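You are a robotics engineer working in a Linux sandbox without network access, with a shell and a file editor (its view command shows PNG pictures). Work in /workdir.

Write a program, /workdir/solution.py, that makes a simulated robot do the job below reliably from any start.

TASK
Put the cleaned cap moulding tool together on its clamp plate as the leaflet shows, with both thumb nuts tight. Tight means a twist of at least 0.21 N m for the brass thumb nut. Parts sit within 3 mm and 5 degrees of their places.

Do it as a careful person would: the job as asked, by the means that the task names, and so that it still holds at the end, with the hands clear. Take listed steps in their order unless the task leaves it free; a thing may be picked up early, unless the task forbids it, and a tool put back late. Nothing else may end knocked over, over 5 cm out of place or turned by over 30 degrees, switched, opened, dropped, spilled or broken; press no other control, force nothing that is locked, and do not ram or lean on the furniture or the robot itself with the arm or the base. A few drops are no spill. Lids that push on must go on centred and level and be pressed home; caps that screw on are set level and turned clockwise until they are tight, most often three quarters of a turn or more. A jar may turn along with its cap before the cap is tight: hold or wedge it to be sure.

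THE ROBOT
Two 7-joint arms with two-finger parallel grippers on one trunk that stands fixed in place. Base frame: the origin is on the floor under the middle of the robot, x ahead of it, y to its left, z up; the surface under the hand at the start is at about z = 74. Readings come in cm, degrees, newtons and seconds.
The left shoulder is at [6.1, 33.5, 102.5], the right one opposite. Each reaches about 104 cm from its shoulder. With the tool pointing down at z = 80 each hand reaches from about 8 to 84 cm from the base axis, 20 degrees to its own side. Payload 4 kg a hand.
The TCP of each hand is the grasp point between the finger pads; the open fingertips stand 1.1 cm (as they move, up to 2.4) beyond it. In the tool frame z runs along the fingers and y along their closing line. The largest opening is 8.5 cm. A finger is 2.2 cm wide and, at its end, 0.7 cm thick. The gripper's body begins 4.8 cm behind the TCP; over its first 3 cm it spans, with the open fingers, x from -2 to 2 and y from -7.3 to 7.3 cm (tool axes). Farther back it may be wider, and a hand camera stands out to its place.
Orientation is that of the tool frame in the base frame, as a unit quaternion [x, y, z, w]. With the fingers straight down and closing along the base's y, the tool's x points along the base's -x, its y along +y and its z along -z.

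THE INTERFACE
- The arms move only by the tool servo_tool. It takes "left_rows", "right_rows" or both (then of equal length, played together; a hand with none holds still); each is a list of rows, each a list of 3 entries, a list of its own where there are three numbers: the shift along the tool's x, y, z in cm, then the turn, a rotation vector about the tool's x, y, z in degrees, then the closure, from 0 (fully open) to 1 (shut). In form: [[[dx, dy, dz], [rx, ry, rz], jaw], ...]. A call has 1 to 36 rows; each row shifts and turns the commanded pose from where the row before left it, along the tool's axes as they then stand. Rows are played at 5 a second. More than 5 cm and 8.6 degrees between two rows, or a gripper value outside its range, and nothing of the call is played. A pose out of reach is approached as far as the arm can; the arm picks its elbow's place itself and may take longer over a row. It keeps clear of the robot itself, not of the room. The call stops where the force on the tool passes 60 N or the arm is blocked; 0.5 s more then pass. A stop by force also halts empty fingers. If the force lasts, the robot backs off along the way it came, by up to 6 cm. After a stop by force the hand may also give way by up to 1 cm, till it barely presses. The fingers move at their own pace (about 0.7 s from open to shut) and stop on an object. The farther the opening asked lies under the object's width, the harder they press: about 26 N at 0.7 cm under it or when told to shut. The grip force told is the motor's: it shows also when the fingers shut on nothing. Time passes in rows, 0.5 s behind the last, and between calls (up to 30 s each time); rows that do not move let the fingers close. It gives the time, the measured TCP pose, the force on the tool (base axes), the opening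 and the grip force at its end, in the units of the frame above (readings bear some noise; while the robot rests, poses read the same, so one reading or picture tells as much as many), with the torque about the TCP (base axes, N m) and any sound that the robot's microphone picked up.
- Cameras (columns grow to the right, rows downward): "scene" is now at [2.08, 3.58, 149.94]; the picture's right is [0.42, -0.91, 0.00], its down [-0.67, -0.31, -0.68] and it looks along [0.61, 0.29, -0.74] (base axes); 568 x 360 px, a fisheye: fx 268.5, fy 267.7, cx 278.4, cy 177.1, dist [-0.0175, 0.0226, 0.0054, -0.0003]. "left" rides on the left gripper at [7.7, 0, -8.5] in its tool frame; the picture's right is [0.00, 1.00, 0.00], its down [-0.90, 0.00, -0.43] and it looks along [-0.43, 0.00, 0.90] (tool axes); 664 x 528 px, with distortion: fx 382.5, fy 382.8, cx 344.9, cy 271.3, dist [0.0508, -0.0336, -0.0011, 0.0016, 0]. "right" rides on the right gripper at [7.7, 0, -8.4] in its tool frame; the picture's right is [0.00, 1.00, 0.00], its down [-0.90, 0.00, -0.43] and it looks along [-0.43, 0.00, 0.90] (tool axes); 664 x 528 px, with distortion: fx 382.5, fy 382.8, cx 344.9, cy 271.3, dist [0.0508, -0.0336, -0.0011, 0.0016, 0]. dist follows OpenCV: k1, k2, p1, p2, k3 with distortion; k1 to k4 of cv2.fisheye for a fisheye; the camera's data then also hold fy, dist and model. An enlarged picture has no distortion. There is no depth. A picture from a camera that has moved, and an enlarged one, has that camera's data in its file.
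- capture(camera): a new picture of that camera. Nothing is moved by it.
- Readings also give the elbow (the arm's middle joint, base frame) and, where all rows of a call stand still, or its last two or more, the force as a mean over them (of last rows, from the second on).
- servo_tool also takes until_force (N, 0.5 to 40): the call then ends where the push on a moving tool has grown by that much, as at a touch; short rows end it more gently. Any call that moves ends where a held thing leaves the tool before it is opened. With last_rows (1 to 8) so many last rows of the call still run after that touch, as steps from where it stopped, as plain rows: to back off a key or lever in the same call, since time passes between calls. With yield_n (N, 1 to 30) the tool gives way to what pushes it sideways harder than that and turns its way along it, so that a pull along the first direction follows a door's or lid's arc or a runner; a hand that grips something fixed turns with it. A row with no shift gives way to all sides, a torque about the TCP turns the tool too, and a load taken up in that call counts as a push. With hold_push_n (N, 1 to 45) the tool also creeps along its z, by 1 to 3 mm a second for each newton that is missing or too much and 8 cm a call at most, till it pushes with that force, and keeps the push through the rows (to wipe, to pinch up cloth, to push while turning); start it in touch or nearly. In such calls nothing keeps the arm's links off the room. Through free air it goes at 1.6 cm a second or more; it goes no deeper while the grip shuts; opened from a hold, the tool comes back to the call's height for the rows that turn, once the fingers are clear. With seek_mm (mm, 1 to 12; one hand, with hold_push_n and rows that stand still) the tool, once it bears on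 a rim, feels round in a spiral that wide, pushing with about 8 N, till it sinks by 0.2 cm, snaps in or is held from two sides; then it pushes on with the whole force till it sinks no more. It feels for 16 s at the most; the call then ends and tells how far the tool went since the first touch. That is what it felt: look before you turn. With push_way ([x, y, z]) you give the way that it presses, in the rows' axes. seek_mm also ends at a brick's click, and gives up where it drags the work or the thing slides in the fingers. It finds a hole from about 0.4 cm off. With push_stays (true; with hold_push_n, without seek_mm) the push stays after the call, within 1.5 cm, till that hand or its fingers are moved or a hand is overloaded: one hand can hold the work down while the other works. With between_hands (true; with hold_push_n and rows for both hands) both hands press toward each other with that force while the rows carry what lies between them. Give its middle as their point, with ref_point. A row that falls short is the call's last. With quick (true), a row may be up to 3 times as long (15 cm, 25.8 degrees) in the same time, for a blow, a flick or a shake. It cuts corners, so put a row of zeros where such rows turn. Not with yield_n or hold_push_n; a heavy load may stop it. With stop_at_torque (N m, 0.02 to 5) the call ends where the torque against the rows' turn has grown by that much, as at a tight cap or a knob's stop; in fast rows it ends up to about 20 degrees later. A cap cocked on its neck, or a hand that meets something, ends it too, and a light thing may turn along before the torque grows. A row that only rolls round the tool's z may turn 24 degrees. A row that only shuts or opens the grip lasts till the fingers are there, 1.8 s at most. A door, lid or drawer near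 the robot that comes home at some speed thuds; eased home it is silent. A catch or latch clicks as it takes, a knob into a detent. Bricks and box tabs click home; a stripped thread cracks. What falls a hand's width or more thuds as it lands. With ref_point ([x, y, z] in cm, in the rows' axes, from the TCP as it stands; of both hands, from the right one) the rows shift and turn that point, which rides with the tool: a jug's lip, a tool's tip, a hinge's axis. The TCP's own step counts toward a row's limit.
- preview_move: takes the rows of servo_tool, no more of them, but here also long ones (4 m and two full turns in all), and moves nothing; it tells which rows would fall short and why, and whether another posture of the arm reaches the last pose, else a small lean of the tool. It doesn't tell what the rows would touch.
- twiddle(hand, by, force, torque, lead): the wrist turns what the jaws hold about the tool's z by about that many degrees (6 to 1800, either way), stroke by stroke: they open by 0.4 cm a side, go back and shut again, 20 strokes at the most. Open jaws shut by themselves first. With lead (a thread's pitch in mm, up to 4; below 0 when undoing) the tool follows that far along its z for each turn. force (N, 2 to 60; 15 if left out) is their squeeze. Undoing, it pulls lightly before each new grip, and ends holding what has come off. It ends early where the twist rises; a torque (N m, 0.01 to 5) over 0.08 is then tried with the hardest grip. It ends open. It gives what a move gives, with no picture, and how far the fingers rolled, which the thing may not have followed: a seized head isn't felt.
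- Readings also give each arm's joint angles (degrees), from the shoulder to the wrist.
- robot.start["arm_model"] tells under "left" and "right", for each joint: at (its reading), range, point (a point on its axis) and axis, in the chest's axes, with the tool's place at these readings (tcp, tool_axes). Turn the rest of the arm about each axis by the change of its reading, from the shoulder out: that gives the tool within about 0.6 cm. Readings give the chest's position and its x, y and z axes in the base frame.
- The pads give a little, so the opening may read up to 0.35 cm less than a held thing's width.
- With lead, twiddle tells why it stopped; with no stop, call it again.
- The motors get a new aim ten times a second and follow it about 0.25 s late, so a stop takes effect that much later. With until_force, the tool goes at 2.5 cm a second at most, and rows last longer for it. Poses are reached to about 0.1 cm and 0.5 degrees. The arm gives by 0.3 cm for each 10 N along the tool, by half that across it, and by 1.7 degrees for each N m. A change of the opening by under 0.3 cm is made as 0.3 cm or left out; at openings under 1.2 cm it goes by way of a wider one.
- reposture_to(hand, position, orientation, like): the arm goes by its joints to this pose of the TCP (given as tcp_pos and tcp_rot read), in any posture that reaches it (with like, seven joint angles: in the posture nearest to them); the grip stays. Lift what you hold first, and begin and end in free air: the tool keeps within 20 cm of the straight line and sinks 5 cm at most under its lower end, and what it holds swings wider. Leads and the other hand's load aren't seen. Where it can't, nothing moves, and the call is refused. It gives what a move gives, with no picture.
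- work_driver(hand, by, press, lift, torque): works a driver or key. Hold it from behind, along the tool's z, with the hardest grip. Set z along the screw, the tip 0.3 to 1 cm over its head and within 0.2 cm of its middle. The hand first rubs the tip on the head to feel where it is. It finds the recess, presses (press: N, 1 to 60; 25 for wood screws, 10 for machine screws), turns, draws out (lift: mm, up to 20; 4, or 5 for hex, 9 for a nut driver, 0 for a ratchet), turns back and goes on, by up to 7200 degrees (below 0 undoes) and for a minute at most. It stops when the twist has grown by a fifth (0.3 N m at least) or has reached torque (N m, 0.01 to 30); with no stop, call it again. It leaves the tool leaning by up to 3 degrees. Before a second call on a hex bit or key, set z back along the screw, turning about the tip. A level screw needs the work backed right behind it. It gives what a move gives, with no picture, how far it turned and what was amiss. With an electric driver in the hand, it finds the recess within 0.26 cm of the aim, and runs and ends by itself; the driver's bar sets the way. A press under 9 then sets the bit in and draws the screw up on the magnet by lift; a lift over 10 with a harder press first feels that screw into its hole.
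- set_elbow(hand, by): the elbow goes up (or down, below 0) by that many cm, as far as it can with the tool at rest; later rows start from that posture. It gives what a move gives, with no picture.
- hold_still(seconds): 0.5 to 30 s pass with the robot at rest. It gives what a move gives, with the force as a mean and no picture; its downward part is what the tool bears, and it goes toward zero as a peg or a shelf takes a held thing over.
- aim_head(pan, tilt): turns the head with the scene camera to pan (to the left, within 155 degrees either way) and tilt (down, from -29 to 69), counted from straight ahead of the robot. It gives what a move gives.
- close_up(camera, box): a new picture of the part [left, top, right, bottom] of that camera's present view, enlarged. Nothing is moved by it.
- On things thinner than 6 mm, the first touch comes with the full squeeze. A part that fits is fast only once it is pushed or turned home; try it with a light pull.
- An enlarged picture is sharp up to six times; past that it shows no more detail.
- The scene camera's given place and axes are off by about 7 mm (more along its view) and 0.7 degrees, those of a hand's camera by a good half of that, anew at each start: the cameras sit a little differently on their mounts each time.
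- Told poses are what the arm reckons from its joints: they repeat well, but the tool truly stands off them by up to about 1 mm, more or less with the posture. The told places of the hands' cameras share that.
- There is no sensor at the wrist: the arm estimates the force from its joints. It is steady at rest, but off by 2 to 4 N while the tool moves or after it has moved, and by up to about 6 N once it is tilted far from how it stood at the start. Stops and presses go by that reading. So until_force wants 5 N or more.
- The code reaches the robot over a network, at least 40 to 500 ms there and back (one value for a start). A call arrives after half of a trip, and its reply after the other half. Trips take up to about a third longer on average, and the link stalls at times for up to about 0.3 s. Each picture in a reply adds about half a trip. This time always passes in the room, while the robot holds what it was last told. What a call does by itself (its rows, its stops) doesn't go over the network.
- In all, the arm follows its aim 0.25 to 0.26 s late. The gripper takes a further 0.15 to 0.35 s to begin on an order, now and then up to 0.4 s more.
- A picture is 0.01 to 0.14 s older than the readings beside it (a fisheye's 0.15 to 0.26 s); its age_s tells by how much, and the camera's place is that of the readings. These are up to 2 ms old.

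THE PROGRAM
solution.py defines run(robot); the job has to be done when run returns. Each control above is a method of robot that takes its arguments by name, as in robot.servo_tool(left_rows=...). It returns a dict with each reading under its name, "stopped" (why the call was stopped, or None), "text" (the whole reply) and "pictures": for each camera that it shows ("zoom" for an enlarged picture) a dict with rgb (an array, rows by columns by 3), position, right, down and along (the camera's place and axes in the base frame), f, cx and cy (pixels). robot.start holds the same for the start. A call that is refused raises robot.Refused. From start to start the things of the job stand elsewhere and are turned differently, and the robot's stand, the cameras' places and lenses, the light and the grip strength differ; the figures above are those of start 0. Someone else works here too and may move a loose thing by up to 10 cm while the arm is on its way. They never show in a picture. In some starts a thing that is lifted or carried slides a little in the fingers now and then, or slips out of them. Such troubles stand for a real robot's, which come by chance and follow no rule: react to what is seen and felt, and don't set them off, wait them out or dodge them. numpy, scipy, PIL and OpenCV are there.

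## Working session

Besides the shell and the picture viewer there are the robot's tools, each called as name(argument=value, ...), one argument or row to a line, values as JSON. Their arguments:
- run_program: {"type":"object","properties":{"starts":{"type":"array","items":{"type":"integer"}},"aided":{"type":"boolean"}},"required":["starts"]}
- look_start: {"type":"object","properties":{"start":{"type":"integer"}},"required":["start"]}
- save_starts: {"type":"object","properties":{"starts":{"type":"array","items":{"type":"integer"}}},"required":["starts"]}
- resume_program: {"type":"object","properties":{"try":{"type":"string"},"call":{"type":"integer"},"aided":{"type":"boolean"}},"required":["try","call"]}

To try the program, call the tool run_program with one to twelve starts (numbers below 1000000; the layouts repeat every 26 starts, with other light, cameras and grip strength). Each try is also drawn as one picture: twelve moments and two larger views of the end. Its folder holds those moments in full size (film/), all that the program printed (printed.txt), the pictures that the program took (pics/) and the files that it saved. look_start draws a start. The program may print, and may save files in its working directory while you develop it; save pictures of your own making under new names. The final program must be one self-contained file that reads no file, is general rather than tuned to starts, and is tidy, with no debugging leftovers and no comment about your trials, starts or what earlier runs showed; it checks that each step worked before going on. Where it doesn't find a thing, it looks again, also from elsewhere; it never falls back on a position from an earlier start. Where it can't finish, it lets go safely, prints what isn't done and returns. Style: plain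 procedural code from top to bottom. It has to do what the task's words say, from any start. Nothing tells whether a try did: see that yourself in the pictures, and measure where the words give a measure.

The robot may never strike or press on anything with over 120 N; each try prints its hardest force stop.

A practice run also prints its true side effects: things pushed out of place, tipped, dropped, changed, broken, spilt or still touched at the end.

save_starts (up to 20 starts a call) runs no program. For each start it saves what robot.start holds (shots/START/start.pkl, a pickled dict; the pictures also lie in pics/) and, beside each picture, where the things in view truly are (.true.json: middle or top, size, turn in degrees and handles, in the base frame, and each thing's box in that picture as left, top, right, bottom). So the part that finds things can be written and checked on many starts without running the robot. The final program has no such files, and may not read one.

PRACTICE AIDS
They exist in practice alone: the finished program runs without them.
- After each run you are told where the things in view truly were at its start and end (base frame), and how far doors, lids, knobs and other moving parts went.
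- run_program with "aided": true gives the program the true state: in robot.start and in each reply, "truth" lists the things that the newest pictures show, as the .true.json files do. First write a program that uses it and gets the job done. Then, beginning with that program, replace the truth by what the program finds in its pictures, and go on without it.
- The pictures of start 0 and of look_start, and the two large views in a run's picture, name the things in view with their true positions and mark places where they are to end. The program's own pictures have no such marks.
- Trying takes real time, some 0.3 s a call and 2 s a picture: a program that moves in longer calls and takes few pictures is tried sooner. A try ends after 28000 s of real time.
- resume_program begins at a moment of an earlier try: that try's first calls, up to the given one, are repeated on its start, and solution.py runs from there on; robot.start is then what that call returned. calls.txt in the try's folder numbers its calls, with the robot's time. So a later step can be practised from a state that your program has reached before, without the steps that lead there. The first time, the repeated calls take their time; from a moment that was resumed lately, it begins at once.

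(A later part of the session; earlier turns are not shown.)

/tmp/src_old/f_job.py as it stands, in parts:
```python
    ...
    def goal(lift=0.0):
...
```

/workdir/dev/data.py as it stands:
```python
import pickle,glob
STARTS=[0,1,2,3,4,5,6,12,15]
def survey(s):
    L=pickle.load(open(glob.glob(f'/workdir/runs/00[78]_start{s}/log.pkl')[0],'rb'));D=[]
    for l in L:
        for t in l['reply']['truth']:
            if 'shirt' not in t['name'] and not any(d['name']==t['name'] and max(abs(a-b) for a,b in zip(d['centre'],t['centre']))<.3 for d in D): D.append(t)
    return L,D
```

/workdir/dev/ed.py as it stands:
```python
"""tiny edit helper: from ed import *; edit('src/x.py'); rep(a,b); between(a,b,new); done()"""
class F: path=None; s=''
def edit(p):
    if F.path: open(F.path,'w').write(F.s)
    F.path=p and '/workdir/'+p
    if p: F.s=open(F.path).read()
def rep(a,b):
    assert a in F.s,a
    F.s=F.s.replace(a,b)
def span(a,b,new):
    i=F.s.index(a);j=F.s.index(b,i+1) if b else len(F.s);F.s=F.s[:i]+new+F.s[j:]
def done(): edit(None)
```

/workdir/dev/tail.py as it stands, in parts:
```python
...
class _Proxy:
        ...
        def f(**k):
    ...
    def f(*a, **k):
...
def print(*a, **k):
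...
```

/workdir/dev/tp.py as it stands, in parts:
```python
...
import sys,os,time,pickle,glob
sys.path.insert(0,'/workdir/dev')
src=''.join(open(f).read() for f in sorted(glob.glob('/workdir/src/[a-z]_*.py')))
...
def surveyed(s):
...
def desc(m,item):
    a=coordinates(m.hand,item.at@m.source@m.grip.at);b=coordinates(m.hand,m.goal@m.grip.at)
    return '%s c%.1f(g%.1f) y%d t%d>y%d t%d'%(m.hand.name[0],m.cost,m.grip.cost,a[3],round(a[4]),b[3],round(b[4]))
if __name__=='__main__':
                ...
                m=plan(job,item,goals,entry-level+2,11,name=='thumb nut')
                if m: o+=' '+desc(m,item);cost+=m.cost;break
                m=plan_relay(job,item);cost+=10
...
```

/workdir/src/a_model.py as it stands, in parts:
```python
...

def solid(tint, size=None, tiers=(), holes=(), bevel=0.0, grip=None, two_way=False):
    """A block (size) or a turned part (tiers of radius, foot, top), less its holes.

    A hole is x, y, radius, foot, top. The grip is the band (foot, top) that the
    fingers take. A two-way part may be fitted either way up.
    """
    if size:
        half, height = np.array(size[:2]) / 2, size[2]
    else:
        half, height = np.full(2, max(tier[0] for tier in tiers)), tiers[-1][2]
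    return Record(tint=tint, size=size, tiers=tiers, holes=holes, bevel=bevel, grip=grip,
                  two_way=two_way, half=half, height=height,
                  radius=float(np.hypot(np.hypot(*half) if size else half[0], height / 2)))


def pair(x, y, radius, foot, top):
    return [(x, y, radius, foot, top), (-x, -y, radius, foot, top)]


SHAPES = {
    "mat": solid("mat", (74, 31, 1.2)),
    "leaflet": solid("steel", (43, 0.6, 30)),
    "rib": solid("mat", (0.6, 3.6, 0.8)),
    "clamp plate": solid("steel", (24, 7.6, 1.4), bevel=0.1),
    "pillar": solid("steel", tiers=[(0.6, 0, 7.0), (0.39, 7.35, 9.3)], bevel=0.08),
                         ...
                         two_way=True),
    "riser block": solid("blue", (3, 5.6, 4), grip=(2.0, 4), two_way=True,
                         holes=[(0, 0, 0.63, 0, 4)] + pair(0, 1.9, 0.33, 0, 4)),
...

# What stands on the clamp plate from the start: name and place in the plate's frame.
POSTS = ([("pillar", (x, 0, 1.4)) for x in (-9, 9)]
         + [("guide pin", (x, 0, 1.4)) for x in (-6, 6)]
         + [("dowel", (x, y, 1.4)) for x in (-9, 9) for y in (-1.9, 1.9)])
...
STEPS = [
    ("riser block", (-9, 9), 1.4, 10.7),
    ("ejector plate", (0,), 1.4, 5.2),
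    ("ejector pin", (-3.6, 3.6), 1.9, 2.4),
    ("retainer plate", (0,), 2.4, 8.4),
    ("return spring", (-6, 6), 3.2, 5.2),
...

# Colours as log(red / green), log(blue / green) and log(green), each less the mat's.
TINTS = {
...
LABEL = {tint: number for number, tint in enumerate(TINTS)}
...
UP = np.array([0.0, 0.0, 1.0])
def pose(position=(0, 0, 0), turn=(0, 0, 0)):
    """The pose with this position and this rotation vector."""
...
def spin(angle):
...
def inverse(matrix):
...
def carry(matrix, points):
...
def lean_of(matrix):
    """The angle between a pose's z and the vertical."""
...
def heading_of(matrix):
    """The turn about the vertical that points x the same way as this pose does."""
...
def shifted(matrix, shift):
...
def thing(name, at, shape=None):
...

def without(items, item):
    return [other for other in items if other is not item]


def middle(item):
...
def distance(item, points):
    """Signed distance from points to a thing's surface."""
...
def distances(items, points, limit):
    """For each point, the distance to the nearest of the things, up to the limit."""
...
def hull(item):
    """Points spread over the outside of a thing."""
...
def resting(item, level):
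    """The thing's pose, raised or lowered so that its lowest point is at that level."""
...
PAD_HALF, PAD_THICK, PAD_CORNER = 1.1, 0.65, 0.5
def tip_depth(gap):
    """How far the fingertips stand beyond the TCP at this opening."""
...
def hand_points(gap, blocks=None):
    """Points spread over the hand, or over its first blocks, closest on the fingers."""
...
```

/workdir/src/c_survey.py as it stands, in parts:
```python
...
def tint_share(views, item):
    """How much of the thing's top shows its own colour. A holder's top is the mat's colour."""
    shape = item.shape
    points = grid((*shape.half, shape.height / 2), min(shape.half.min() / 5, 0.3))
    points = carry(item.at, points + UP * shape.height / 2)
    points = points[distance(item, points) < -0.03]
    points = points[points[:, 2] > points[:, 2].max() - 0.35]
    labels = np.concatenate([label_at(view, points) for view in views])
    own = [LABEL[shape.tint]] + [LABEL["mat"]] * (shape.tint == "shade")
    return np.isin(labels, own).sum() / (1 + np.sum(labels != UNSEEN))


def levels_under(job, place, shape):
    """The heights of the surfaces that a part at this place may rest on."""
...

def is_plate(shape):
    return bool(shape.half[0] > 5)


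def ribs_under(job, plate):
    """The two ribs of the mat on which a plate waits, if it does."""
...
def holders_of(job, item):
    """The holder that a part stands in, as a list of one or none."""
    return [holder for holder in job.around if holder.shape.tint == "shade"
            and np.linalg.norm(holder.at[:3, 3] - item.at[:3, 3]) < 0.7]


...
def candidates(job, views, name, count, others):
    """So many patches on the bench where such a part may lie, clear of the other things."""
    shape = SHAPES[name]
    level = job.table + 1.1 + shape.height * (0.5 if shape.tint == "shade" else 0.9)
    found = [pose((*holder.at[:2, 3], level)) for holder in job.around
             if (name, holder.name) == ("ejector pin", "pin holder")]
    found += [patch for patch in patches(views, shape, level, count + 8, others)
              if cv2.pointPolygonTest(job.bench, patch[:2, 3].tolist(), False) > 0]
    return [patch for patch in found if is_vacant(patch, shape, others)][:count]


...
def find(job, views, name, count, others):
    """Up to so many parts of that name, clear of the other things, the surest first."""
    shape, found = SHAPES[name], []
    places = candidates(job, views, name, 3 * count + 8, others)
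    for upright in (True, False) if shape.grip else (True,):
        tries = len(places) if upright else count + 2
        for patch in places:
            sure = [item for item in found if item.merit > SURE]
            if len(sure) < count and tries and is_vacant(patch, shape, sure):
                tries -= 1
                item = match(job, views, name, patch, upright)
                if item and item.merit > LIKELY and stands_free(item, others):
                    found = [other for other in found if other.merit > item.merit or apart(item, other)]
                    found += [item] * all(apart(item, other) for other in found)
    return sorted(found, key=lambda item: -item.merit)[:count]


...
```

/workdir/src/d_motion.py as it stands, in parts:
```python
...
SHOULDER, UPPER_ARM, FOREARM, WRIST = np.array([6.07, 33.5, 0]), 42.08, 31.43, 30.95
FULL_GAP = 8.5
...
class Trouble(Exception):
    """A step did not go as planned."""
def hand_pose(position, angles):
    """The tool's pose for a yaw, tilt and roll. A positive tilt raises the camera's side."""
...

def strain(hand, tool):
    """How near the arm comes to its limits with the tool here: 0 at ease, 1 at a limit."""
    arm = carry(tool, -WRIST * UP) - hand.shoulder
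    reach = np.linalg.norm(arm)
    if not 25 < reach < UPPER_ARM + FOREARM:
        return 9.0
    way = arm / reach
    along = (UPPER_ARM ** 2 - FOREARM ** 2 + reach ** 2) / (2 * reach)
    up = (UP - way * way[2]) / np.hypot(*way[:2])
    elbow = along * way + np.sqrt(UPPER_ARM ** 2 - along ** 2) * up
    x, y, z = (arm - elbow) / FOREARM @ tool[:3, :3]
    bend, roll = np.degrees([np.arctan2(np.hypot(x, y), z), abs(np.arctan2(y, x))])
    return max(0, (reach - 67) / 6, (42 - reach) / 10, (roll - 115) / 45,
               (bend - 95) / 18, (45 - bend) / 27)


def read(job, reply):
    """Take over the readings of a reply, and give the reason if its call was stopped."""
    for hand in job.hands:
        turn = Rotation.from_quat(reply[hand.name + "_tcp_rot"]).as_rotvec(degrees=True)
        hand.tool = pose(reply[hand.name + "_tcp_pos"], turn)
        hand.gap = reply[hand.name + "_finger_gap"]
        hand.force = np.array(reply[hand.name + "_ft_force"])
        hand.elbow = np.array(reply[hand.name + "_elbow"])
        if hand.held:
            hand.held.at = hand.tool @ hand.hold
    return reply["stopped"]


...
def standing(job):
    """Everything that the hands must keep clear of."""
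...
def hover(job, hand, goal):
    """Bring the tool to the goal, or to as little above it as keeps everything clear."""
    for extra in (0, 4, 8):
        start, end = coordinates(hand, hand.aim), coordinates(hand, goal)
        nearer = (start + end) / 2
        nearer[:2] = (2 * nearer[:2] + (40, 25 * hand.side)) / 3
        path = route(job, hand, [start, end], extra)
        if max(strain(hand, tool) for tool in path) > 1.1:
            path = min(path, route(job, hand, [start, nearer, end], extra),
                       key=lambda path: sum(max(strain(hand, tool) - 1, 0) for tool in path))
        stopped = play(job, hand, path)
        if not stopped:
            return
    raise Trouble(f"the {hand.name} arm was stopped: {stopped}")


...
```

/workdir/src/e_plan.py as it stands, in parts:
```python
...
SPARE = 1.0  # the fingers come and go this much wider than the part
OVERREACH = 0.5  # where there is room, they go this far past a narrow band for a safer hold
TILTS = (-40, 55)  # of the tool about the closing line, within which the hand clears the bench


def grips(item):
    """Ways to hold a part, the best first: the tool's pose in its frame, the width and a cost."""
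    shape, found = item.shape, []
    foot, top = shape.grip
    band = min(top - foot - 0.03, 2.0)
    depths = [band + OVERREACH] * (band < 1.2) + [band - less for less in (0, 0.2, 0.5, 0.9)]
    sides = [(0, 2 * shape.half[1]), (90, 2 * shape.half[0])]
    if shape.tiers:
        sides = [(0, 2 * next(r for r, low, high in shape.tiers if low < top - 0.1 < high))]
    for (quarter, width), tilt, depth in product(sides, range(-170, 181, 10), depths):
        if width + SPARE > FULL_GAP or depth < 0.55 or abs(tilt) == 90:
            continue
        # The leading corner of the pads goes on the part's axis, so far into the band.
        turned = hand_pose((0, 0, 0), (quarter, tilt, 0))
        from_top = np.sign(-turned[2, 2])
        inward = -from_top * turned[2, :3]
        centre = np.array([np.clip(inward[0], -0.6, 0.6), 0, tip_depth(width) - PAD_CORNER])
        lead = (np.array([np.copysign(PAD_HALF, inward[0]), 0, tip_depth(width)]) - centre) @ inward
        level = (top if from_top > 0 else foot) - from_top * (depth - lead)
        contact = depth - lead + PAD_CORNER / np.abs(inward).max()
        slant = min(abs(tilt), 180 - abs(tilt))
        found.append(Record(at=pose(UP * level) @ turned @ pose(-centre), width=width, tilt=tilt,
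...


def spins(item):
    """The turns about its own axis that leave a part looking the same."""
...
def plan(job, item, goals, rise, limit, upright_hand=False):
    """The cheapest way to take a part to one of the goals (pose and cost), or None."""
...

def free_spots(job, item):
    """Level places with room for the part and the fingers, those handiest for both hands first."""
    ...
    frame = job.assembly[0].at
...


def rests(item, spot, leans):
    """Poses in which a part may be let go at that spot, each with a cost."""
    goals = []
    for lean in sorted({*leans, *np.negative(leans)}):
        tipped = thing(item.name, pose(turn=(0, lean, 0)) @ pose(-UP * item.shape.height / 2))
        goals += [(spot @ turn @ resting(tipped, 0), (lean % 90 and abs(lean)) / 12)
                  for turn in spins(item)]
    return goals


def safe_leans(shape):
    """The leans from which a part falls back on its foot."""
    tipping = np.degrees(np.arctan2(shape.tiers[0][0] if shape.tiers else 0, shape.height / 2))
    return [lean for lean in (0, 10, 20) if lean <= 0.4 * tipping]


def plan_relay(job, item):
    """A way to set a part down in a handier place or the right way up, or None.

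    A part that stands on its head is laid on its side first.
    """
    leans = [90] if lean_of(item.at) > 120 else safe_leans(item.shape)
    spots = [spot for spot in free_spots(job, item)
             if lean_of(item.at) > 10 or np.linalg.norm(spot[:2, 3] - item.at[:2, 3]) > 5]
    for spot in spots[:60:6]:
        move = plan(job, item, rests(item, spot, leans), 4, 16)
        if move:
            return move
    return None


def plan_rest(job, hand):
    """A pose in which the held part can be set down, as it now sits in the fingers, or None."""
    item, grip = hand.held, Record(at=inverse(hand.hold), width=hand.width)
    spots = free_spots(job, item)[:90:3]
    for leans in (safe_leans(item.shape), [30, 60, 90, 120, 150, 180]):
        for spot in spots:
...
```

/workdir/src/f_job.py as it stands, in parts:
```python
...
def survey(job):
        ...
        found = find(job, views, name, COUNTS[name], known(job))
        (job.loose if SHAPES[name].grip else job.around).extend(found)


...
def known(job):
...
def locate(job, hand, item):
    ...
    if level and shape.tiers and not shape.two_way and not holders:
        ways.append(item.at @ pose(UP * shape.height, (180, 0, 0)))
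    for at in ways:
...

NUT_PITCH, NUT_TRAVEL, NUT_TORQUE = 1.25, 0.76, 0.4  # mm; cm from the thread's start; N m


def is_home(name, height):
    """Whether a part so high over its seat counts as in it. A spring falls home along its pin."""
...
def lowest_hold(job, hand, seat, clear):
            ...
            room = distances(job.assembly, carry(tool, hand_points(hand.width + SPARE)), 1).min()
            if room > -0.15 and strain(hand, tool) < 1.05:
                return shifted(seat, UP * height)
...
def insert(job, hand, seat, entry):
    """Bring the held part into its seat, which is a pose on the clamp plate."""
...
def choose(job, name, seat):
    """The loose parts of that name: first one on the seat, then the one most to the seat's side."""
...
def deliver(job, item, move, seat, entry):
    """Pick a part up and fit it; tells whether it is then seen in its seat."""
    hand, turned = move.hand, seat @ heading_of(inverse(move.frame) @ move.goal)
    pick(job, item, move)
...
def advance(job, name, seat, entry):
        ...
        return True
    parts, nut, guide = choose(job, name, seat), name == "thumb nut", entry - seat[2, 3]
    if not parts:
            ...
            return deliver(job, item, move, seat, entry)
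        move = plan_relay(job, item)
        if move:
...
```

```bash
cd /workdir; cat > /tmp/e.py <<'E'
import sys;sys.path.insert(0,'/workdir/dev')
from ed import *
edit('src/e_plan.py')
span('def plan_relay','def plan_rest','''def plan_relay(job, item):
    """A way to set a part down in a handier place or the right way up, or None.

    A part that cannot be stood up at once is first laid on its side, pointing to left or right.
    """
    lean = lean_of(item.at)
    spots = [spot for spot in free_spots(job, item)
             if lean > 10 or np.linalg.norm(spot[:2, 3] - item.at[:2, 3]) > 5][:60:6]
    choices = [rests(item, spot, safe_leans(item.shape)) for spot in spots if lean < 120]
    choices += [[goal for goal in rests(item, spot, [90]) if abs(goal[0][1, 2]) > 0.95]
                for spot in spots if lean > 45]
    for goals in choices:
        move = plan(job, item, goals, 4, 17)
        if move:
            return move
    return None


''')
done()
E
python /tmp/e.py; cat > dev/tp2.py <<'E'
"""offline: plan chains for parts lying on their side at random places"""
import sys;sys.path.insert(0,'/workdir/dev')
from tp import *
def chain(job,item,seat,entry):
    o='';name=item.name;level=seat[2,3]
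    for k in range(5):
        goals=[(job.assembly[0].at@shifted(seat,UP*h)@turn,c) for h,c in ([(.76,0)] if name=='thumb nut' else [(0,0)]+[(.5,.5)]*(entry-level>1)) for turn in spins(item)]
        m=plan(job,item,goals,entry-level+2,11,name=='thumb nut')
        if m: return o+' '+desc(m,item),k
        m=plan_relay(job,item)
        if not m: return o+' NO PLAN',9
        o+=' RELAY '+desc(m,item)+' L%d;'%(lean_of(m.goal))
        item.at=m.goal if lean_of(m.goal)>45 else resting(thing(name,pose(m.goal[:3,3])@heading_of(m.goal)),hull(thing(name,m.goal))[:,2].min())
    return o+' LOOP',9
s=int(sys.argv[1]);rng=np.random.default_rng(s);job=surveyed(s)
for name,seats,level,entry in STEPS:
    for x in seats:
        seat=pose((x,0,level));item=choose(job,name,seat)[0];res=[];t=time.time()
        for k in range(0 if is_plate(item.shape) else int(sys.argv[2])):
            while 1:
                p=np.array([rng.uniform(42,78),rng.uniform(-35,35),0]);lean=rng.choice([90,90,180]) if item.shape.tiers and not item.shape.two_way and name not in('ejector pin','sprue bush') else 90
                if name=='ejector pin': lean=93.7
                if name=='sprue bush': lean=80
                item.at=pose(p)@spin(rng.uniform(0,360))@pose(turn=(0,lean,0) if item.shape.tiers or rng.random()<.5 else (90,0,0))@pose(-UP*item.shape.height/2)
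                L=levels_under(job,p,item.shape)
                if len(L)>1: continue
                item.at=resting(item,L[0])
                if distances(without(known(job),item),hull(item),3).min()>1: break
            d='%s L%d h%d'%(middle(item),lean,np.degrees(np.arctan2(item.at[1,2],item.at[0,2])))
            o,n=chain(job,item,seat,entry);res.append(n)
            if n>2: print('   ',d,o)
        if res: print(name,x,res,'%.0fs'%(time.time()-t),flush=True)
        job.loose=without(job.loose,item);item.at=job.assembly[0].at@seat;job.assembly.append(item)
E
export OMP_NUM_THREADS=1; (timeout 550 python dev/tp2.py 2 4 > /tmp/o1 2>&1 &  timeout 550 python dev/tp2.py 4 4 > /tmp/o2 2>&1; wait); cat /tmp/o1 /tmp/o2 | cut -c1-250
```

```text
(no output)
```

```bash
cd /workdir; export OMP_NUM_THREADS=1; timeout -s INT 40 python dev/tp2.py 2 1 2>&1 | tail -12 | cut -c1-200
```

```text
Traceback (most recent call last):
  File "/workdir/dev/tp2.py", line 25, in <module>
    L=levels_under(job,p,item.shape)
  File "sol", line 660, in levels_under
KeyboardInterrupt
```

```bash
cd /workdir; sed -i 's/                L=levels_under(job,p,item.shape)/                L=levels_under(Record(**{**vars(job),"loose":without(job.loose,item)}),p,item.shape)/' dev/tp2.py; export OMP_NUM_THREADS=1; (timeout 550 python dev/tp2.py 2 4 > /tmp/o1 2>&1 &  timeout 550 python dev/tp2.py 4 4 > /tmp/o2 2>&1; wait); cat /tmp/o1 /tmp/o2 | cut -c1-250
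```

```text
Traceback (most recent call last):
  File "/workdir/dev/tp2.py", line 30, in <module>
    o,n=chain(job,item,seat,entry);res.append(n)
        ~~~~~^^^^^^^^^^^^^^^^^^^^^
  File "/workdir/dev/tp2.py", line 7, in chain
    goals=[(job.assembly[0].at@shifted(seat,UP*h)@turn,c) for h,c in ([(.76,0)] if name=='thumb nut' else [(0,0)]+[(.5,.5)]*(entry-level>1)) for turn in spins(item)]
                                                                                                                  ~~~~~~~~~^^~~~~~~~~~~~~~~
TypeError: can't multiply sequence by non-int of type 'numpy.bool'
Traceback (most recent call last):
  File "/workdir/dev/tp2.py", line 30, in <module>
    o,n=chain(job,item,seat,entry);res.append(n)
        ~~~~~^^^^^^^^^^^^^^^^^^^^^
  File "/workdir/dev/tp2.py", line 7, in chain
    goals=[(job.assembly[0].at@shifted(seat,UP*h)@turn,c) for h,c in ([(.76,0)] if name=='thumb nut' else [(0,0)]+[(.5,.5)]*(entry-level>1)) for turn in spins(item)]
                                                                                                                  ~~~~~~~~~^^~~~~~~~~~~~~~~
TypeError: can't multiply sequence by non-int of type 'numpy.bool'
```

```bash
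cd /workdir; sed -i 's/\*(entry-level>1)/*bool(entry-level>1)/' dev/tp2.py; export OMP_NUM_THREADS=1; (timeout 550 python dev/tp2.py 2 4 > /tmp/o1 2>&1 &  timeout 550 python dev/tp2.py 4 4 > /tmp/o2 2>&1; wait); cat /tmp/o1 /tmp/o2 | cut -c1-250
```

```text
    [ 43.5 -14.3  76.6] L90 h-116  NO PLAN
riser block -9 [0, 1, 9, 1] 19s
    [43.5 14.  75.3] L90 h102  NO PLAN
riser block 9 [1, 9, 1, 1] 27s
    [ 53.6 -22.3  75.6] L93 h-94  NO PLAN
    [ 67.5 -10.8  75.6] L93 h177  NO PLAN
    [ 44.5 -13.2  74.4] L93 h-99  NO PLAN
    [ 71.4 -11.   75.6] L93 h132  NO PLAN
ejector pin -3.6 [9, 9, 9, 9] 65s
    [72.5 11.1 75.6] L93 h80  NO PLAN
    [ 53.8 -28.6  75.6] L93 h-97  NO PLAN
    [ 64.3 -25.9  75.6] L93 h66  NO PLAN
    [52.2 13.5 75.6] L93 h168  NO PLAN
ejector pin 3.6 [9, 9, 9, 9] 65s
    [53.2 26.2 75.8] L90 h72  RELAY l c10.7(g10.4) y72 t10>y90 t10 L90; RELAY l c10.7(g10.4) y90 t-10>y90 t-10 L90; RELAY l c10.7(g10.4) y90 t-10>y90 t-10 L90; RELAY l c10.7(g10.4) y90 t-10>y90 t-10 L90; RELAY l c10.7(g10.4) y90 t-10>y90 t-10 L90; LO
    [71.   8.2 75.8] L90 h-127  RELAY l c14.3(g10.4) y52 t10>y90 t10 L89; RELAY l c10.7(g10.4) y90 t-10>y90 t-10 L89; RELAY l c10.7(g10.4) y90 t-10>y90 t-10 L89; RELAY l c10.7(g10.4) y90 t-10>y90 t-10 L89; RELAY l c10.7(g10.4) y90 t-10>y90 t-10 L89; 
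    [49.3  3.3 75.8] L90 h-18  RELAY l c10.9(g10.4) y161 t-10>y90 t-10 L89; RELAY l c10.7(g10.4) y90 t-10>y90 t-10 L89; RELAY l c10.7(g10.4) y90 t-10>y90 t-10 L89; RELAY l c10.7(g10.4) y90 t-10>y90 t-10 L89; RELAY l c10.7(g10.4) y90 t-10>y90 t-10 L89
    [56.4  1.6 75.8] L90 h116  RELAY l c10.7(g10.4) y116 t-10>y90 t-10 L90; RELAY l c10.7(g10.4) y90 t-10>y90 t-10 L90; RELAY l c10.7(g10.4) y90 t-10>y90 t-10 L90; RELAY l c10.7(g10.4) y90 t-10>y90 t-10 L90; RELAY l c10.7(g10.4) y90 t-10>y90 t-10 L90
return spring -6 [9, 9, 9, 9] 146s
    [ 49.1 -31.3  75.8] L90 h118  RELAY r c11.1(g10.4) y-241 t-10>y-89 t-10 L89; RELAY l c10.7(g10.4) y90 t-10>y90 t-10 L89; RELAY l c10.7(g10.4) y90 t-10>y90 t-10 L89; RELAY l c10.7(g10.4) y90 t-10>y90 t-10 L89; RELAY l c10.7(g10.4) y90 t-10>y90 t-1
    [ 64.5 -17.   75.8] L90 h98  RELAY r c11.2(g10.4) y-81 t10>y-74 t10 L89; RELAY r c10.7(g10.4) y-74 t-10>y-89 t-10 L90; RELAY l c10.7(g10.4) y90 t-10>y90 t-10 L90; RELAY l c10.7(g10.4) y90 t-10>y90 t-10 L90; RELAY l c10.7(g10.4) y90 t-10>y90 t-10 
    [ 55.4 -16.8  75.8] L90 h8  RELAY r c10.9(g10.4) y-171 t-10>y-89 t-10 L90; RELAY l c10.7(g10.4) y90 t-10>y90 t-10 L90; RELAY l c10.7(g10.4) y90 t-10>y90 t-10 L90; RELAY l c10.7(g10.4) y90 t-10>y90 t-10 L90; RELAY l c10.7(g10.4) y90 t-10>y90 t-10 
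    [43.7 10.1 74.6] L90 h9  RELAY r c10.9(g10.4) y-170 t-10>y-89 t-10 L90; RELAY l c10.7(g10.4) y90 t-10>y90 t-10 L90; RELAY l c10.7(g10.4) y90 t-10>y90 t-10 L90; RELAY l c10.7(g10.4) y90 t-10>y90 t-10 L90; RELAY l c10.7(g10.4) y90 t-10>y90 t-10 L90
return spring 6 [9, 9, 9, 9] 111s
    [72.2 11.5 76.3] L90 h29  NO PLAN
core insert -3.6 [1, 1, 9, 1] 5s
    [75.2 -6.5 76.1] L180 h-173  NO PLAN
core insert 3.6 [9, 2, 1, 1] 8s
    [57.7 12.1 76.4] L90 h99  NO PLAN
stripper ring -3.6 [9, 2, 2, 1] 27s
    [64.9 19.7 76.4] L90 h174  NO PLAN
stripper ring 3.6 [1, 2, 1, 9] 16s
    [44.6 14.  76.7] L90 h99  NO PLAN
riser block -9 [9, 0, 0, 0] 9s
    [ 48.6 -15.1  75.4] L90 h105  NO PLAN
riser block 9 [9, 1, 1, 1] 11s
    [44.4 29.8 74.6] L93 h-110  NO PLAN
    [59.2 18.  75.8] L93 h-45  NO PLAN
    [42.7 12.4 74.6] L93 h0  NO PLAN
    [59.6 30.3 75.8] L93 h7  NO PLAN
ejector pin -3.6 [9, 9, 9, 9] 44s
    [43.3 17.7 74.6] L93 h-91  NO PLAN
    [46.4  8.6 74.6] L93 h92  NO PLAN
    [50.1 28.7 74.6] L93 h-178  NO PLAN
    [49.  14.4 74.6] L93 h115  NO PLAN
ejector pin 3.6 [9, 9, 9, 9] 34s
    [ 72.2 -17.8  75.9] L90 h-26  RELAY r c11.1(g10.4) y-206 t10>y-75 t10 L90; RELAY l c10.7(g10.4) y104 t-10>y89 t-10 L90; RELAY l c10.7(g10.4) y89 t-10>y89 t-10 L90; RELAY l c10.7(g10.4) y89 t-10>y89 t-10 L90; RELAY l c10.7(g10.4) y89 t-10>y89 t-10
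    [77.8 -5.8 75.9] L90 h-128  RELAY r c13.6(g10.4) y-128 t10>y-75 t10 L89; RELAY l c10.7(g10.4) y104 t-10>y89 t-10 L89; RELAY l c10.7(g10.4) y89 t-10>y89 t-10 L89; RELAY l c10.7(g10.4) y89 t-10>y89 t-10 L89; RELAY l c10.7(g10.4) y89 t-10>y89 t-10 L
    [61.6 -2.2 75.9] L90 h-36  RELAY r c10.8(g10.4) y-36 t-10>y-90 t-10 L89; RELAY l c10.7(g10.4) y89 t-10>y89 t-10 L89; RELAY l c10.7(g10.4) y89 t-10>y89 t-10 L89; RELAY l c10.7(g10.4) y89 t-10>y89 t-10 L89; RELAY l c10.7(g10.4) y89 t-10>y89 t-10 L8
    [43.3 -8.3 74.7] L90 h162  RELAY l c10.9(g10.4) y162 t-10>y89 t-10 L90; RELAY l c10.7(g10.4) y89 t-10>y89 t-10 L90; RELAY l c10.7(g10.4) y89 t-10>y89 t-10 L90; RELAY l c10.7(g10.4) y89 t-10>y89 t-10 L90; RELAY l c10.7(g10.4) y89 t-10>y89 t-10 L90
return spring -6 [9, 9, 9, 9] 116s
    [ 45.5 -18.3  74.7] L90 h120  RELAY l c11.0(g10.4) y120 t10>y74 t10 L90; RELAY l c10.7(g10.4) y74 t-10>y89 t-10 L90; RELAY l c10.7(g10.4) y89 t-10>y89 t-10 L90; RELAY l c10.7(g10.4) y89 t-10>y89 t-10 L90; RELAY l c10.7(g10.4) y89 t-10>y89 t-10 L9
    [56.5 -5.7 75.9] L90 h50  RELAY l c10.8(g10.4) y50 t-10>y89 t-10 L90; RELAY l c10.7(g10.4) y89 t-10>y89 t-10 L90; RELAY l c10.7(g10.4) y89 t-10>y89 t-10 L90; RELAY l c10.7(g10.4) y89 t-10>y89 t-10 L90; RELAY l c10.7(g10.4) y89 t-10>y89 t-10 L90; 
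    [ 72.2 -12.2  75.9] L90 h-87  RELAY r c11.1(g10.4) y-87 t10>y-75 t10 L89; RELAY l c10.7(g10.4) y104 t-10>y89 t-10 L89; RELAY l c10.7(g10.4) y89 t-10>y89 t-10 L89; RELAY l c10.7(g10.4) y89 t-10>y89 t-10 L89; RELAY l c10.7(g10.4) y89 t-10>y89 t-10 
    [ 53.7 -21.3  75.9] L90 h-34  RELAY l c11.0(g10.4) y145 t10>y74 t10 L89; RELAY l c10.7(g10.4) y74 t-10>y89 t-10 L89; RELAY l c10.7(g10.4) y89 t-10>y89 t-10 L89; RELAY l c10.7(g10.4) y89 t-10>y89 t-10 L89; RELAY l c10.7(g10.4) y89 t-10>y89 t-10 L8
return spring 6 [9, 9, 9, 9] 109s
    [76.4 -4.2 76.2] L180 h-16  NO PLAN
    [47.1  0.6 75. ] L180 h128  NO PLAN
core insert -3.6 [2, 9, 2, 9] 18s
    [48.2 29.3 75. ] L180 h1  NO PLAN
    [76.4  7.6 76.4] L90 h59  NO PLAN
core insert 3.6 [1, 1, 9, 9] 6s
stripper ring -3.6 [1, 1, 1, 1] 10s
stripper ring 3.6 [1, 2, 1, 1] 14s
    [ 44.5 -34.1  74.7] L80 h-48  RELAY r c11.8(g10.4) y-48 t0>y-75 t10 L89; RELAY l c10.6(g10.4) y104 t-10>y89 t-10 L89; RELAY l c10.6(g10.4) y89 t-10>y89 t-10 L89; RELAY l c10.6(g10.4) y89 t-10>y89 t-10 L89; RELAY l c10.6(g10.4) y89 t-10>y89 t-10 L
    [60.8 10.1 75.9] L80 h9  RELAY l c10.8(g10.4) y189 t0>y89 t-10 L89; RELAY l c10.6(g10.4) y89 t-10>y89 t-10 L89; RELAY l c10.6(g10.4) y89 t-10>y89 t-10 L89; RELAY l c10.6(g10.4) y89 t-10>y89 t-10 L89; RELAY l c10.6(g10.4) y89 t-10>y89 t-10 L89; LO
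    [75.3 30.9 75.9] L80 h21  RELAY l c11.9(g10.4) y201 t0>y89 t-10 L89; RELAY l c10.6(g10.4) y89 t-10>y89 t-10 L89; RELAY l c10.6(g10.4) y89 t-10>y89 t-10 L89; RELAY l c10.6(g10.4) y89 t-10>y89 t-10 L89; RELAY l c10.6(g10.4) y89 t-10>y89 t-10 L89; L
    [ 63.  -21.1  75.9] L80 h-125  RELAY r c12.0(g10.4) y-125 t0>y-75 t10 L89; RELAY l c10.6(g10.4) y104 t-10>y89 t-10 L89; RELAY l c10.6(g10.4) y89 t-10>y89 t-10 L89; RELAY l c10.6(g10.4) y89 t-10>y89 t-10 L89; RELAY l c10.6(g10.4) y89 t-10>y89 t-10
sprue bush 0 [9, 9, 9, 9] 107s
cavity insert -3.6 [0, 1, 1, 1] 7s
cavity insert 3.6 [1, 1, 1, 1] 9s
locating ring 0 [0, 0, 0, 0] 1s
thumb nut -9 [2, 2, 1, 1] 7s
thumb nut 9 [1, 2, 1, 1] 7s
```

```bash
cd /workdir; cat > /tmp/e.py <<'E'
import sys,re;sys.path.insert(0,'/workdir/dev')
from ed import *
edit('src/a_model.py')
span('def solid(','def pair','''def solid(tint, size=None, tiers=(), holes=(), bevel=0.0, two_way=False):
    """A block (size) or a turned part (tiers of radius, foot, top), less its holes.

    A hole is x, y, radius, foot, top. A two-way part may be fitted either way up.
    """
    if size:
        half, height = np.array(size[:2]) / 2, size[2]
    else:
        half, height = np.full(2, max(tier[0] for tier in tiers)), tiers[-1][2]
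    return Record(tint=tint, size=size, tiers=tiers, holes=holes, bevel=bevel, two_way=two_way,
                  half=half, height=height,
                  radius=float(np.hypot(np.hypot(*half) if size else half[0], height / 2)))


''')
span('    "riser block": solid','}\n\n# What stands','''    "riser block": solid("blue", (3, 5.6, 4), two_way=True,
                         holes=[(0, 0, 0.63, 0, 4)] + pair(0, 1.9, 0.33, 0, 4)),
    "ejector plate": solid("black", (14.4, 5, 1),
                           holes=pair(6, 0, 0.43, 0, 1) + pair(3.6, 0, 0.84, 0.5, 1)),
    "ejector pin": solid("steel", tiers=[(0.8, 0, 0.48), (0.4, 0.48, 6.5)], bevel=0.18),
    "retainer plate": solid("red", (14.4, 5, 0.8), two_way=True,
                            holes=pair(6, 0, 0.425, 0, 0.8) + pair(3.6, 0, 0.445, 0, 0.8)),
    "return spring": solid("green", tiers=[(0.745, 0, 2.05)], holes=[(0, 0, 0.48, 0, 2.05)],
                           two_way=True),
    "core plate": solid("steel", (21, 5.6, 1.6),
                        holes=pair(9, 0, 0.62, 0, 1.6) + pair(3.6, 0, 1.33, 0.9, 1.6)
                        + pair(3.6, 0, 0.44, 0, 0.9)),
    "core insert": solid("steel", tiers=[(1.3, 0, 0.7), (0.9, 0.7, 2.1)], bevel=0.14,
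                         holes=[(0, 0, 0.43, 0, 2.1)]),
    "stripper ring": solid("copper", tiers=[(1.35, 0, 0.9)], holes=[(0, 0, 0.935, 0, 0.9)],
                           bevel=0.08, two_way=True),
    "cavity plate": solid("brass", (21, 5.6, 2),
                          holes=pair(9, 0, 0.62, 0, 2) + pair(3.6, 0, 1.43, 0, 2)
                          + [(0, 0, 0.52, 0, 2)]),
    "sprue bush": solid("steel", tiers=[(0.5, 0, 1.8), (0.8, 1.8, 3.3)], bevel=0.135,
                        holes=[(0, 0, 0.21, 0, 3.3)]),
    "cavity insert": solid("black", tiers=[(1.28, 0, 0.1), (1.4, 0.1, 1.08), (1.7, 1.08, 2.04)],
                           holes=[(0, 0, 1.07, 0, 0.5)], bevel=0.08),
    "locating ring": solid("blue", tiers=[(1.6, 0, 1.05)], holes=[(0, 0, 0.836, 0, 1.05)],
                           bevel=0.06, two_way=True),
    "thumb nut": solid("brass", tiers=[(0.8, 0, 0.48), (1.48, 0.48, 1.52)], bevel=0.08,
                       holes=[(0, 0, 0.43, 0, 1.52)]),
''')
rep('''def without(items, item):''','''def flip(shape):
    """The change that turns a part over where it stands."""
    return pose(UP * shape.height, (180, 0, 0))


def is_plate(shape):
    return bool(shape.half[0] > 5)


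def is_holder(shape):
    return shape.tint == "shade"


def without(items, item):''')
edit('src/c_survey.py')
rep('''def is_plate(shape):
    return bool(shape.half[0] > 5)


''','')
rep('(True, False) if shape.grip else (True,)','(True,) if is_holder(shape) or name == "clamp plate" else (True, False)')
rep('[LABEL["mat"]] * (shape.tint == "shade")','[LABEL["mat"]] * is_holder(shape)')
rep('if holder.shape.tint == "shade"','if is_holder(holder.shape)')
rep('(0.5 if shape.tint == "shade" else 0.9)','(0.5 if is_holder(shape) else 0.9)')
edit('src/d_motion.py')
span('def strain(','def read(','''def strain(hand, tools):
    """How near the arm comes to its limits at each of the tool's poses: 0 at ease, 1 at a limit."""
    tools = np.reshape(tools, (-1, 4, 4))
    arm = tools[:, :3, 3] - WRIST * tools[:, :3, 2] - hand.shoulder
    reach = np.linalg.norm(arm, axis=1)
    way = arm / reach[:, None]
    along = np.clip((UPPER_ARM ** 2 - FOREARM ** 2 + reach ** 2) / (2 * reach), 0, UPPER_ARM)[:, None]
    up = (UP - way * way[:, 2:]) / np.hypot(way[:, :1], way[:, 1:2])
    elbow = along * way + np.sqrt(UPPER_ARM ** 2 - along ** 2) * up
    x, y, z = np.einsum("ni,nij->jn", arm - elbow, tools[:, :3, :3])
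    bend, roll = np.degrees([np.arctan2(np.hypot(x, y), z), np.abs(np.arctan2(y, x))])
    return np.max([0 * reach, (reach - 67) / 6, (42 - reach) / 10, (roll - 115) / 45,
                   (bend - 95) / 18, (45 - bend) / 27], axis=0)


''')
rep('''        if max(strain(hand, tool) for tool in path) > 1.1:''','''        if strain(hand, path).max() > 1.1:''')
rep('''key=lambda path: sum(max(strain(hand, tool) - 1, 0) for tool in path))''','''key=lambda path: np.maximum(strain(hand, path) - 1, 0).sum())''')
edit('src/e_plan.py')
span('def grips(','def free_spots','''def contact_length(tool, width, foot, top):
    """The length of a part's axis, between those heights, that lies between the pads."""
    x, _, z = carry(inverse(tool), np.linspace(foot, top, 60)[:, None] * UP).T
    beyond = np.maximum([np.abs(x) - PAD_HALF + PAD_CORNER, z - tip_depth(width) + PAD_CORNER], 0)
    return (top - foot) * np.mean(np.hypot(*beyond) < PAD_CORNER)


@lru_cache
def grips(name):
    """Ways to hold a part: the tool's pose in its frame, the width, the tilt to its axis, a cost.

    The pads' corners go so deep along a band of the part, and so far past its axis.
    """
    shape, found = SHAPES[name], []
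    bands = [(0, 2 * r, foot, top) for r, foot, top in shape.tiers if top - foot > 0.6]
    bands = bands or [(90 * side, shape.size[1 - side], 0, shape.height) for side in (0, 1)]
    tilts = range(-90, 91, 10) if shape.two_way else range(-170, 181, 10)
    for (quarter, width, foot, top), tilt in product(bands, tilts):
        if width + SPARE > FULL_GAP:
            continue
        turned, slant = hand_pose((0, 0, 0), (0, tilt, 0)), min(abs(tilt), 180 - abs(tilt))
        across, along = np.sign(round(turned[0, 2], 3)), (-1 if abs(tilt) <= 90 else 1)
        corners = carry(turned, [(x, 0, tip_depth(width)) for x in (-PAD_HALF, PAD_HALF)])
        start = top if along < 0 else foot
        full = min(top - foot - 0.03, 2 + slant / 40)
        depths = [full - less for less in (0, 0.2, 0.5, 0.9)] + [full + OVERREACH] * (full < 1.2)
        for depth, past in product(depths, (1.5, 0.8, 0.45) if slant > 20 else (1.5,)):
            x = across * (past - max(across * corners[:, 0]))
            z = start + along * (depth - max(along * corners[:, 2]))
            tool = spin(quarter) @ pose((x, 0, z)) @ turned
            contact = contact_length(tool, width, *sorted((start, start + along * depth)))
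            room = distance(thing(name, inverse(tool)), hand_points(width + 0.1)).min()
            if min(contact, contact_length(tool, width, foot, top)) > 0.5 and room > 0:
                found.append(Record(at=tool, width=width, tilt=tilt, slant=slant, contact=contact))
    best = min(2, max(grip.contact for grip in found if not grip.tilt))
    for grip in found:
        grip.cost = (grip.slant / 25) ** 2 + 4 * max(0, 1 - grip.contact / best)
    return found


def spins(shape, step=15):
    """The turns about its own axis that leave a part looking the same."""
    return [spin(angle) for angle in range(0, 360, 180 if shape.size else step)]


def best_place(hand, grip, places, rise, things, limit):
    """Among these poses of a part, the one where the hand has most ease and room, with its cost.

    The hand must also reach so much higher. Gives no pose if all cost more than the limit.
    """
    tools, best = np.array([place for place, _ in places]) @ grip.at, None
    tilt, roll = np.degrees(np.arcsin(np.clip(tools[:, 2, :2].T, -1, 1)))
    worst = np.maximum(strain(hand, tools), strain(hand, shifted(tools, UP * rise)))
    away = np.arccos(np.clip(-hand.side * tools[:, 1, 0], -1, 1))
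    costs = np.array([cost for _, cost in places]) + 2 * worst ** 2 + (roll / 5) ** 2 + away / 7
    able = (tools[:, 2, 2] < 0) & (tilt > TILTS[0]) & (tilt < TILTS[1]) & (abs(roll) < 20) & (worst < 1)
    points = np.vstack([hand_points(grip.width + SPARE), hand_points(grip.width, 4)])
    for number in sorted(np.flatnonzero(able), key=costs.__getitem__):
        if costs[number] >= limit:
            break
        there = carry(tools[number], points)
        if distances(things, there + UP * 0.1, 0.1).min() > 0.03:
            beside = distances(things, there + UP * 0.7, 0.8).min()
            cost = costs[number] + 5 * (0.8 - beside) ** 2
            if beside > 0.15 and cost < limit:
                best, limit = places[number][0], cost
    return best, limit


def ways_to_take(job, item):
    """How a part can be taken where it lies: hand, grip and the part's turn, the cheapest first."""
    things, turns, ways = without(standing(job), item), spins(item.shape), []
    turns += [flip(item.shape) @ turn for turn in turns if item.shape.two_way]
    for hand, grip in product(job.hands, grips(item.name)):
        source, cost = best_place(hand, grip, [(item.at @ turn, 0) for turn in turns], 5, things, 9)
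        if source is not None:
            ways.append(Record(hand=hand, grip=grip, source=inverse(item.at) @ source,
                               cost=cost + grip.cost + 0.2 * hand.parked))
    return sorted(ways, key=lambda way: way.cost)


def plan(job, item, ways, goals, rise, limit):
    """The cheapest of these ways that takes the part to one of the goals (pose and cost), or None."""
    best, things = None, without(standing(job), item)
    for way in ways:
        if way.cost < limit:
            goal, cost = best_place(way.hand, way.grip, goals, rise, things, limit - way.cost)
            if goal is not None:
                limit = way.cost + cost
                best = Record(hand=way.hand, grip=way.grip, source=way.source, goal=goal, cost=limit)
    return best


def plan_seating(job, item, ways, seat, entry):
    """A way to take a part straight to its seat, or None. A nut needs the hand along its axis."""
    heights, guide = [(0, 0)], entry - seat[2, 3]
    if item.name == "thumb nut":
        heights, ways = [(NUT_TRAVEL, 0)], [way for way in ways if not way.grip.tilt]
    elif guide > 1:
        heights.append((OVERREACH, 0.5))
    goals = [(job.assembly[0].at @ shifted(seat, UP * height) @ turn, cost)
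             for height, cost in heights for turn in spins(item.shape)]
    return plan(job, item, ways, goals, guide + 2, 10)


''')
span('def rests(','def plan_rest','''def rests(item, spot, leans):
    """Poses in which a part may be let go at that spot, each with a cost."""
    goals, axes = [], [(0, 1, 0)] + [(1, 0, 0)] * bool(item.shape.size)
    for lean, axis in product(sorted({*leans, *np.negative(leans)}), np.array(axes)):
        tipped = thing(item.name, pose(turn=lean * axis) @ pose(-UP * item.shape.height / 2))
        at = resting(tipped, 0)
        goals += [(spot @ spin(angle) @ at, (lean % 90 and abs(lean)) / 12)
                  for angle in range(0, 360, 180 if is_plate(item.shape) else 45)]
    return goals


def safe_leans(shape):
    """The leans from which a part falls back on its foot."""
    tipping = np.degrees(np.arctan2(shape.tiers[0][0] if shape.tiers else 0, shape.height / 2))
    return [lean for lean in (0, 10, 20) if lean <= 0.4 * tipping]


def plan_relay(job, item, ways):
    """A way to set a part down in a handier place or the right way up, or None.

    A part that cannot be stood up at once is first laid on its side, pointing to left or right.
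    """
    lean = lean_of(item.at)
    spots = [spot for spot in free_spots(job, item)
             if lean > 10 or np.linalg.norm(spot[:2, 3] - item.at[:2, 3]) > 5][:60:10]
    choices = [rests(item, spot, safe_leans(item.shape)) for spot in spots if lean < 120]
    choices += [[goal for goal in rests(item, spot, [90]) if abs(goal[0][1, 2]) > 0.95]
                for spot in spots if lean > 45]
    for goals in choices:
        move = plan(job, item, ways, goals, 4, 22)
        if move:
            return move
    return None


''')
rep('TILTS = (-40, 55)','TILTS = (-41, 56)')
edit('src/a_model.py')
rep('''# Colours as log''','''NUT_PITCH, NUT_TRAVEL = 1.25, 0.76  # mm a turn; cm from the thread's start down to the plate
NUT_TORQUE = 0.4  # N m, well over the 0.21 that count as tight

# Colours as log''')
edit('src/f_job.py')
span('NUT_PITCH, NUT_TRAVEL, NUT_TORQUE =','def is_home','\n')
rep('(job.loose if SHAPES[name].grip else job.around)','(job.around if is_holder(SHAPES[name]) else job.loose)')
rep('item.at @ pose(UP * shape.height, (180, 0, 0))','item.at @ flip(shape)')
rep('strain(hand, tool) < 1.05','strain(hand, tool).max() < 1.05')
rep('inverse(move.frame) @ move.goal','inverse(job.assembly[0].at) @ move.goal')
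span('    parts, nut, guide = choose','        if move:\n            return deliver','''    parts = choose(job, name, seat)
    if not parts:
        raise Trouble(f"no {name} was found")
    for item in parts:
        ways = ways_to_take(job, item)
        move = plan_seating(job, item, ways, seat, entry)
''')
rep('move = plan_relay(job, item)','move = plan_relay(job, item, ways)')
edit('dev/tp.py')
span("                goals=[","                if m: o+=","                ways=ways_to_take(job,item);m=plan_seating(job,item,ways,seat,entry)\n")
rep("plan_relay(job,item)","plan_relay(job,item,ways)")
rep("'%s c%.1f(g%.1f) y%d","'%s c%.1f(g%.1f k%.1f) y%d");rep("m.grip.cost,a[3]","m.grip.cost,m.grip.contact,a[3]")
edit('dev/tp2.py')
span("        goals=[","        if m: return o+' '","        ways=ways_to_take(job,item);m=plan_seating(job,item,ways,seat,entry)\n")
rep("plan_relay(job,item)","plan_relay(job,item,ways)")
rep("print('   ',d,o)","print('   ',d,o[:150])")
rep("if n>2:","if n>int(sys.argv[3]):")
rep("                if name=='sprue bush': lean=80","                if name=='sprue bush': lean=80\n                if name=='core insert' and lean==90: lean=106\n                if name=='cavity insert' and lean==90: lean=rng.choice([90,73])")
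done()
E
python /tmp/e.py; export OMP_NUM_THREADS=1; (python dev/tp.py "[2]" -1 > /tmp/o1 2>&1 &  python dev/tp.py "[4]" -1 > /tmp/o2 2>&1; wait); cat /tmp/o1 /tmp/o2 | cut -c1-200
```

```text
start 2
  riser block     1.3s [ 54.9 -14.1  77.1]  r c0.7(g0.0 k2.0) y-153 t0>y-89 t0
  riser block     1.5s [55.7 15.9 77.1]  l c0.7(g0.0 k2.0) y175 t0>y90 t0
  ejector plate   0.4s [53.7 28.4 76.4]  l c0.7(g0.0 k1.4) y89 t0>y90 t0
  ejector pin     0.5s [ 74.  -30.8  78.3]  r c0.3(g0.2 k2.1) y-119 t10>y-89 t10
  ejector pin     0.8s [ 74.  -19.9  78.3]  r c0.3(g0.2 k2.1) y-120 t10>y-119 t10
  retainer plate  0.3s [52.2  3.  76.3]  l c0.5(g0.0 k1.2) y89 t0>y90 t0
  return spring   1.5s [ 74.  -25.4  76.1]  r c1.3(g0.0 k2.0) y-149 t0>y-89 t0
  return spring   2.8s [ 74.4 -10.5  76.1]  l c3.6(g1.8 k1.8) y120 t30>y90 t30
  core plate      0.4s [63.2 28.4 76.7]  l c0.1(g0.0 k1.6) y89 t0>y90 t0
  core insert     1.5s [ 67.2 -20.   76.1]  r c0.6(g0.0 k1.3) y-90 t0>y-89 t0
  core insert     2.4s [ 60.5 -11.7  76.1]  r c1.1(g0.5 k1.2) y-90 t10>y-119 t10
  stripper ring   0.7s [ 43.1 -37.9  74.3]  r c2.9(g1.9 k0.8) y-164 t-10>y-44 t-10
  stripper ring   0.9s [ 70.1 -25.3  75.5]  r c2.6(g1.9 k0.8) y-90 t10>y-119 t10
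  cavity plate    0.3s [73.  28.5 77. ]  l c0.2(g0.0 k2.0) y89 t0>y90 t0
  sprue bush      2.6s [71.4 -2.9 76.7]  r c0.9(g0.5 k1.3) y-179 t10>y-104 t10
  cavity insert   0.5s [ 83.1 -23.6  74.8]  r c2.1(g1.2 k1.2) y-149 t20>y-89 t20
  cavity insert   0.5s [ 60.4 -20.   76.2]  r c1.2(g0.5 k1.3) y-90 t10>y-134 t10
  locating ring   0.9s [ 60.4 -25.4  75.7]  r c1.9(g1.7 k0.9) y-89 t10>y-89 t10
  thumb nut       0.5s [ 73.2 -39.2  74.6]  r c0.2(g0.0 k1.5) y-120 t0>y-89 t0
  thumb nut       0.3s [ 50.5 -22.8  75.9]  l c1.7(g0.0 k1.5) y90 t0>y90 t0
  total 21s
start 4
  riser block     1.3s [57.2 -9.8 77.2]  r c1.2(g1.0 k1.8) y-89 t20>y-90 t20
  riser block     1.2s [59.  13.6 77.1]  l c0.9(g0.3 k1.9) y75 t10>y89 t10
  ejector plate   0.4s [58.7 28.5 76.5]  l c1.3(g0.4 k1.3) y89 t10>y89 t10
  ejector pin     0.6s [ 79.  -30.7  78.4]  r c0.8(g0.2 k2.1) y-164 t10>y-135 t10
  ejector pin     0.5s [ 79.  -19.9  78.4]  r c0.8(g0.6 k2.1) y-134 t20>y-120 t20
  retainer plate  0.3s [57.2  3.  76.4]  l c1.5(g0.5 k1.1) y89 t10>y89 t10
  return spring   1.3s [ 76.6 -23.6  76.2]  r c2.3(g0.3 k1.9) y-149 t10>y-90 t10
  return spring   2.1s [76.7 14.6 76.1]  l c2.3(g0.3 k1.9) y164 t10>y89 t10
  core plate      0.4s [68.2 28.5 76.7]  l c1.2(g0.5 k1.4) y89 t10>y89 t10
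  core insert     1.0s [ 72.2 -23.5  76.3]  r c1.1(g0.5 k1.2) y-89 t10>y-135 t10
  core insert     1.3s [ 63.1 -17.6  76.2]  r c1.7(g1.2 k1.2) y-90 t20>y-120 t20
  stripper ring   0.4s [ 83.2 -37.5  74.4]  r c3.6(g2.7 k0.7) y-194 t20>y-105 t20
  stripper ring   1.0s [ 57.8 -25.3  75.6]  r c3.4(g2.7 k0.7) y-89 t20>y-120 t20
  cavity plate    0.2s [78.  28.5 76.8]  l c3.0(g0.4 k1.8) y90 t10>y89 t10
  sprue bush      1.7s [79.4  1.8 76.8]  l c2.0(g1.2 k1.2) y150 t20>y104 t20
  cavity insert   0.9s [ 49.8 -32.4  75. ]  r c2.1(g0.5 k1.3) y-179 t-10>y-285 t-10
  cavity insert   0.4s [ 66.  -25.7  76.3]  r c1.9(g1.2 k1.2) y-89 t20>y-120 t20
  locating ring   1.2s [ 55.4 -15.2  75.7]  l c2.4(g1.7 k0.9) y89 t10>y89 t10
  thumb nut       0.5s [ 73.9 -31.6  76. ]  r c1.4(g0.0 k1.5) y-119 t0>y-90 t0
  thumb nut       1.3s [45.2  1.  74.7]  RELAY r c0.1(g0.0 k1.5) y-89 t0>y-90 t0 to [45.2  1.  73.9] lean 0; l c0.5(g0.0 k1.5) y89 t0>y89 t0
  total 18s
```

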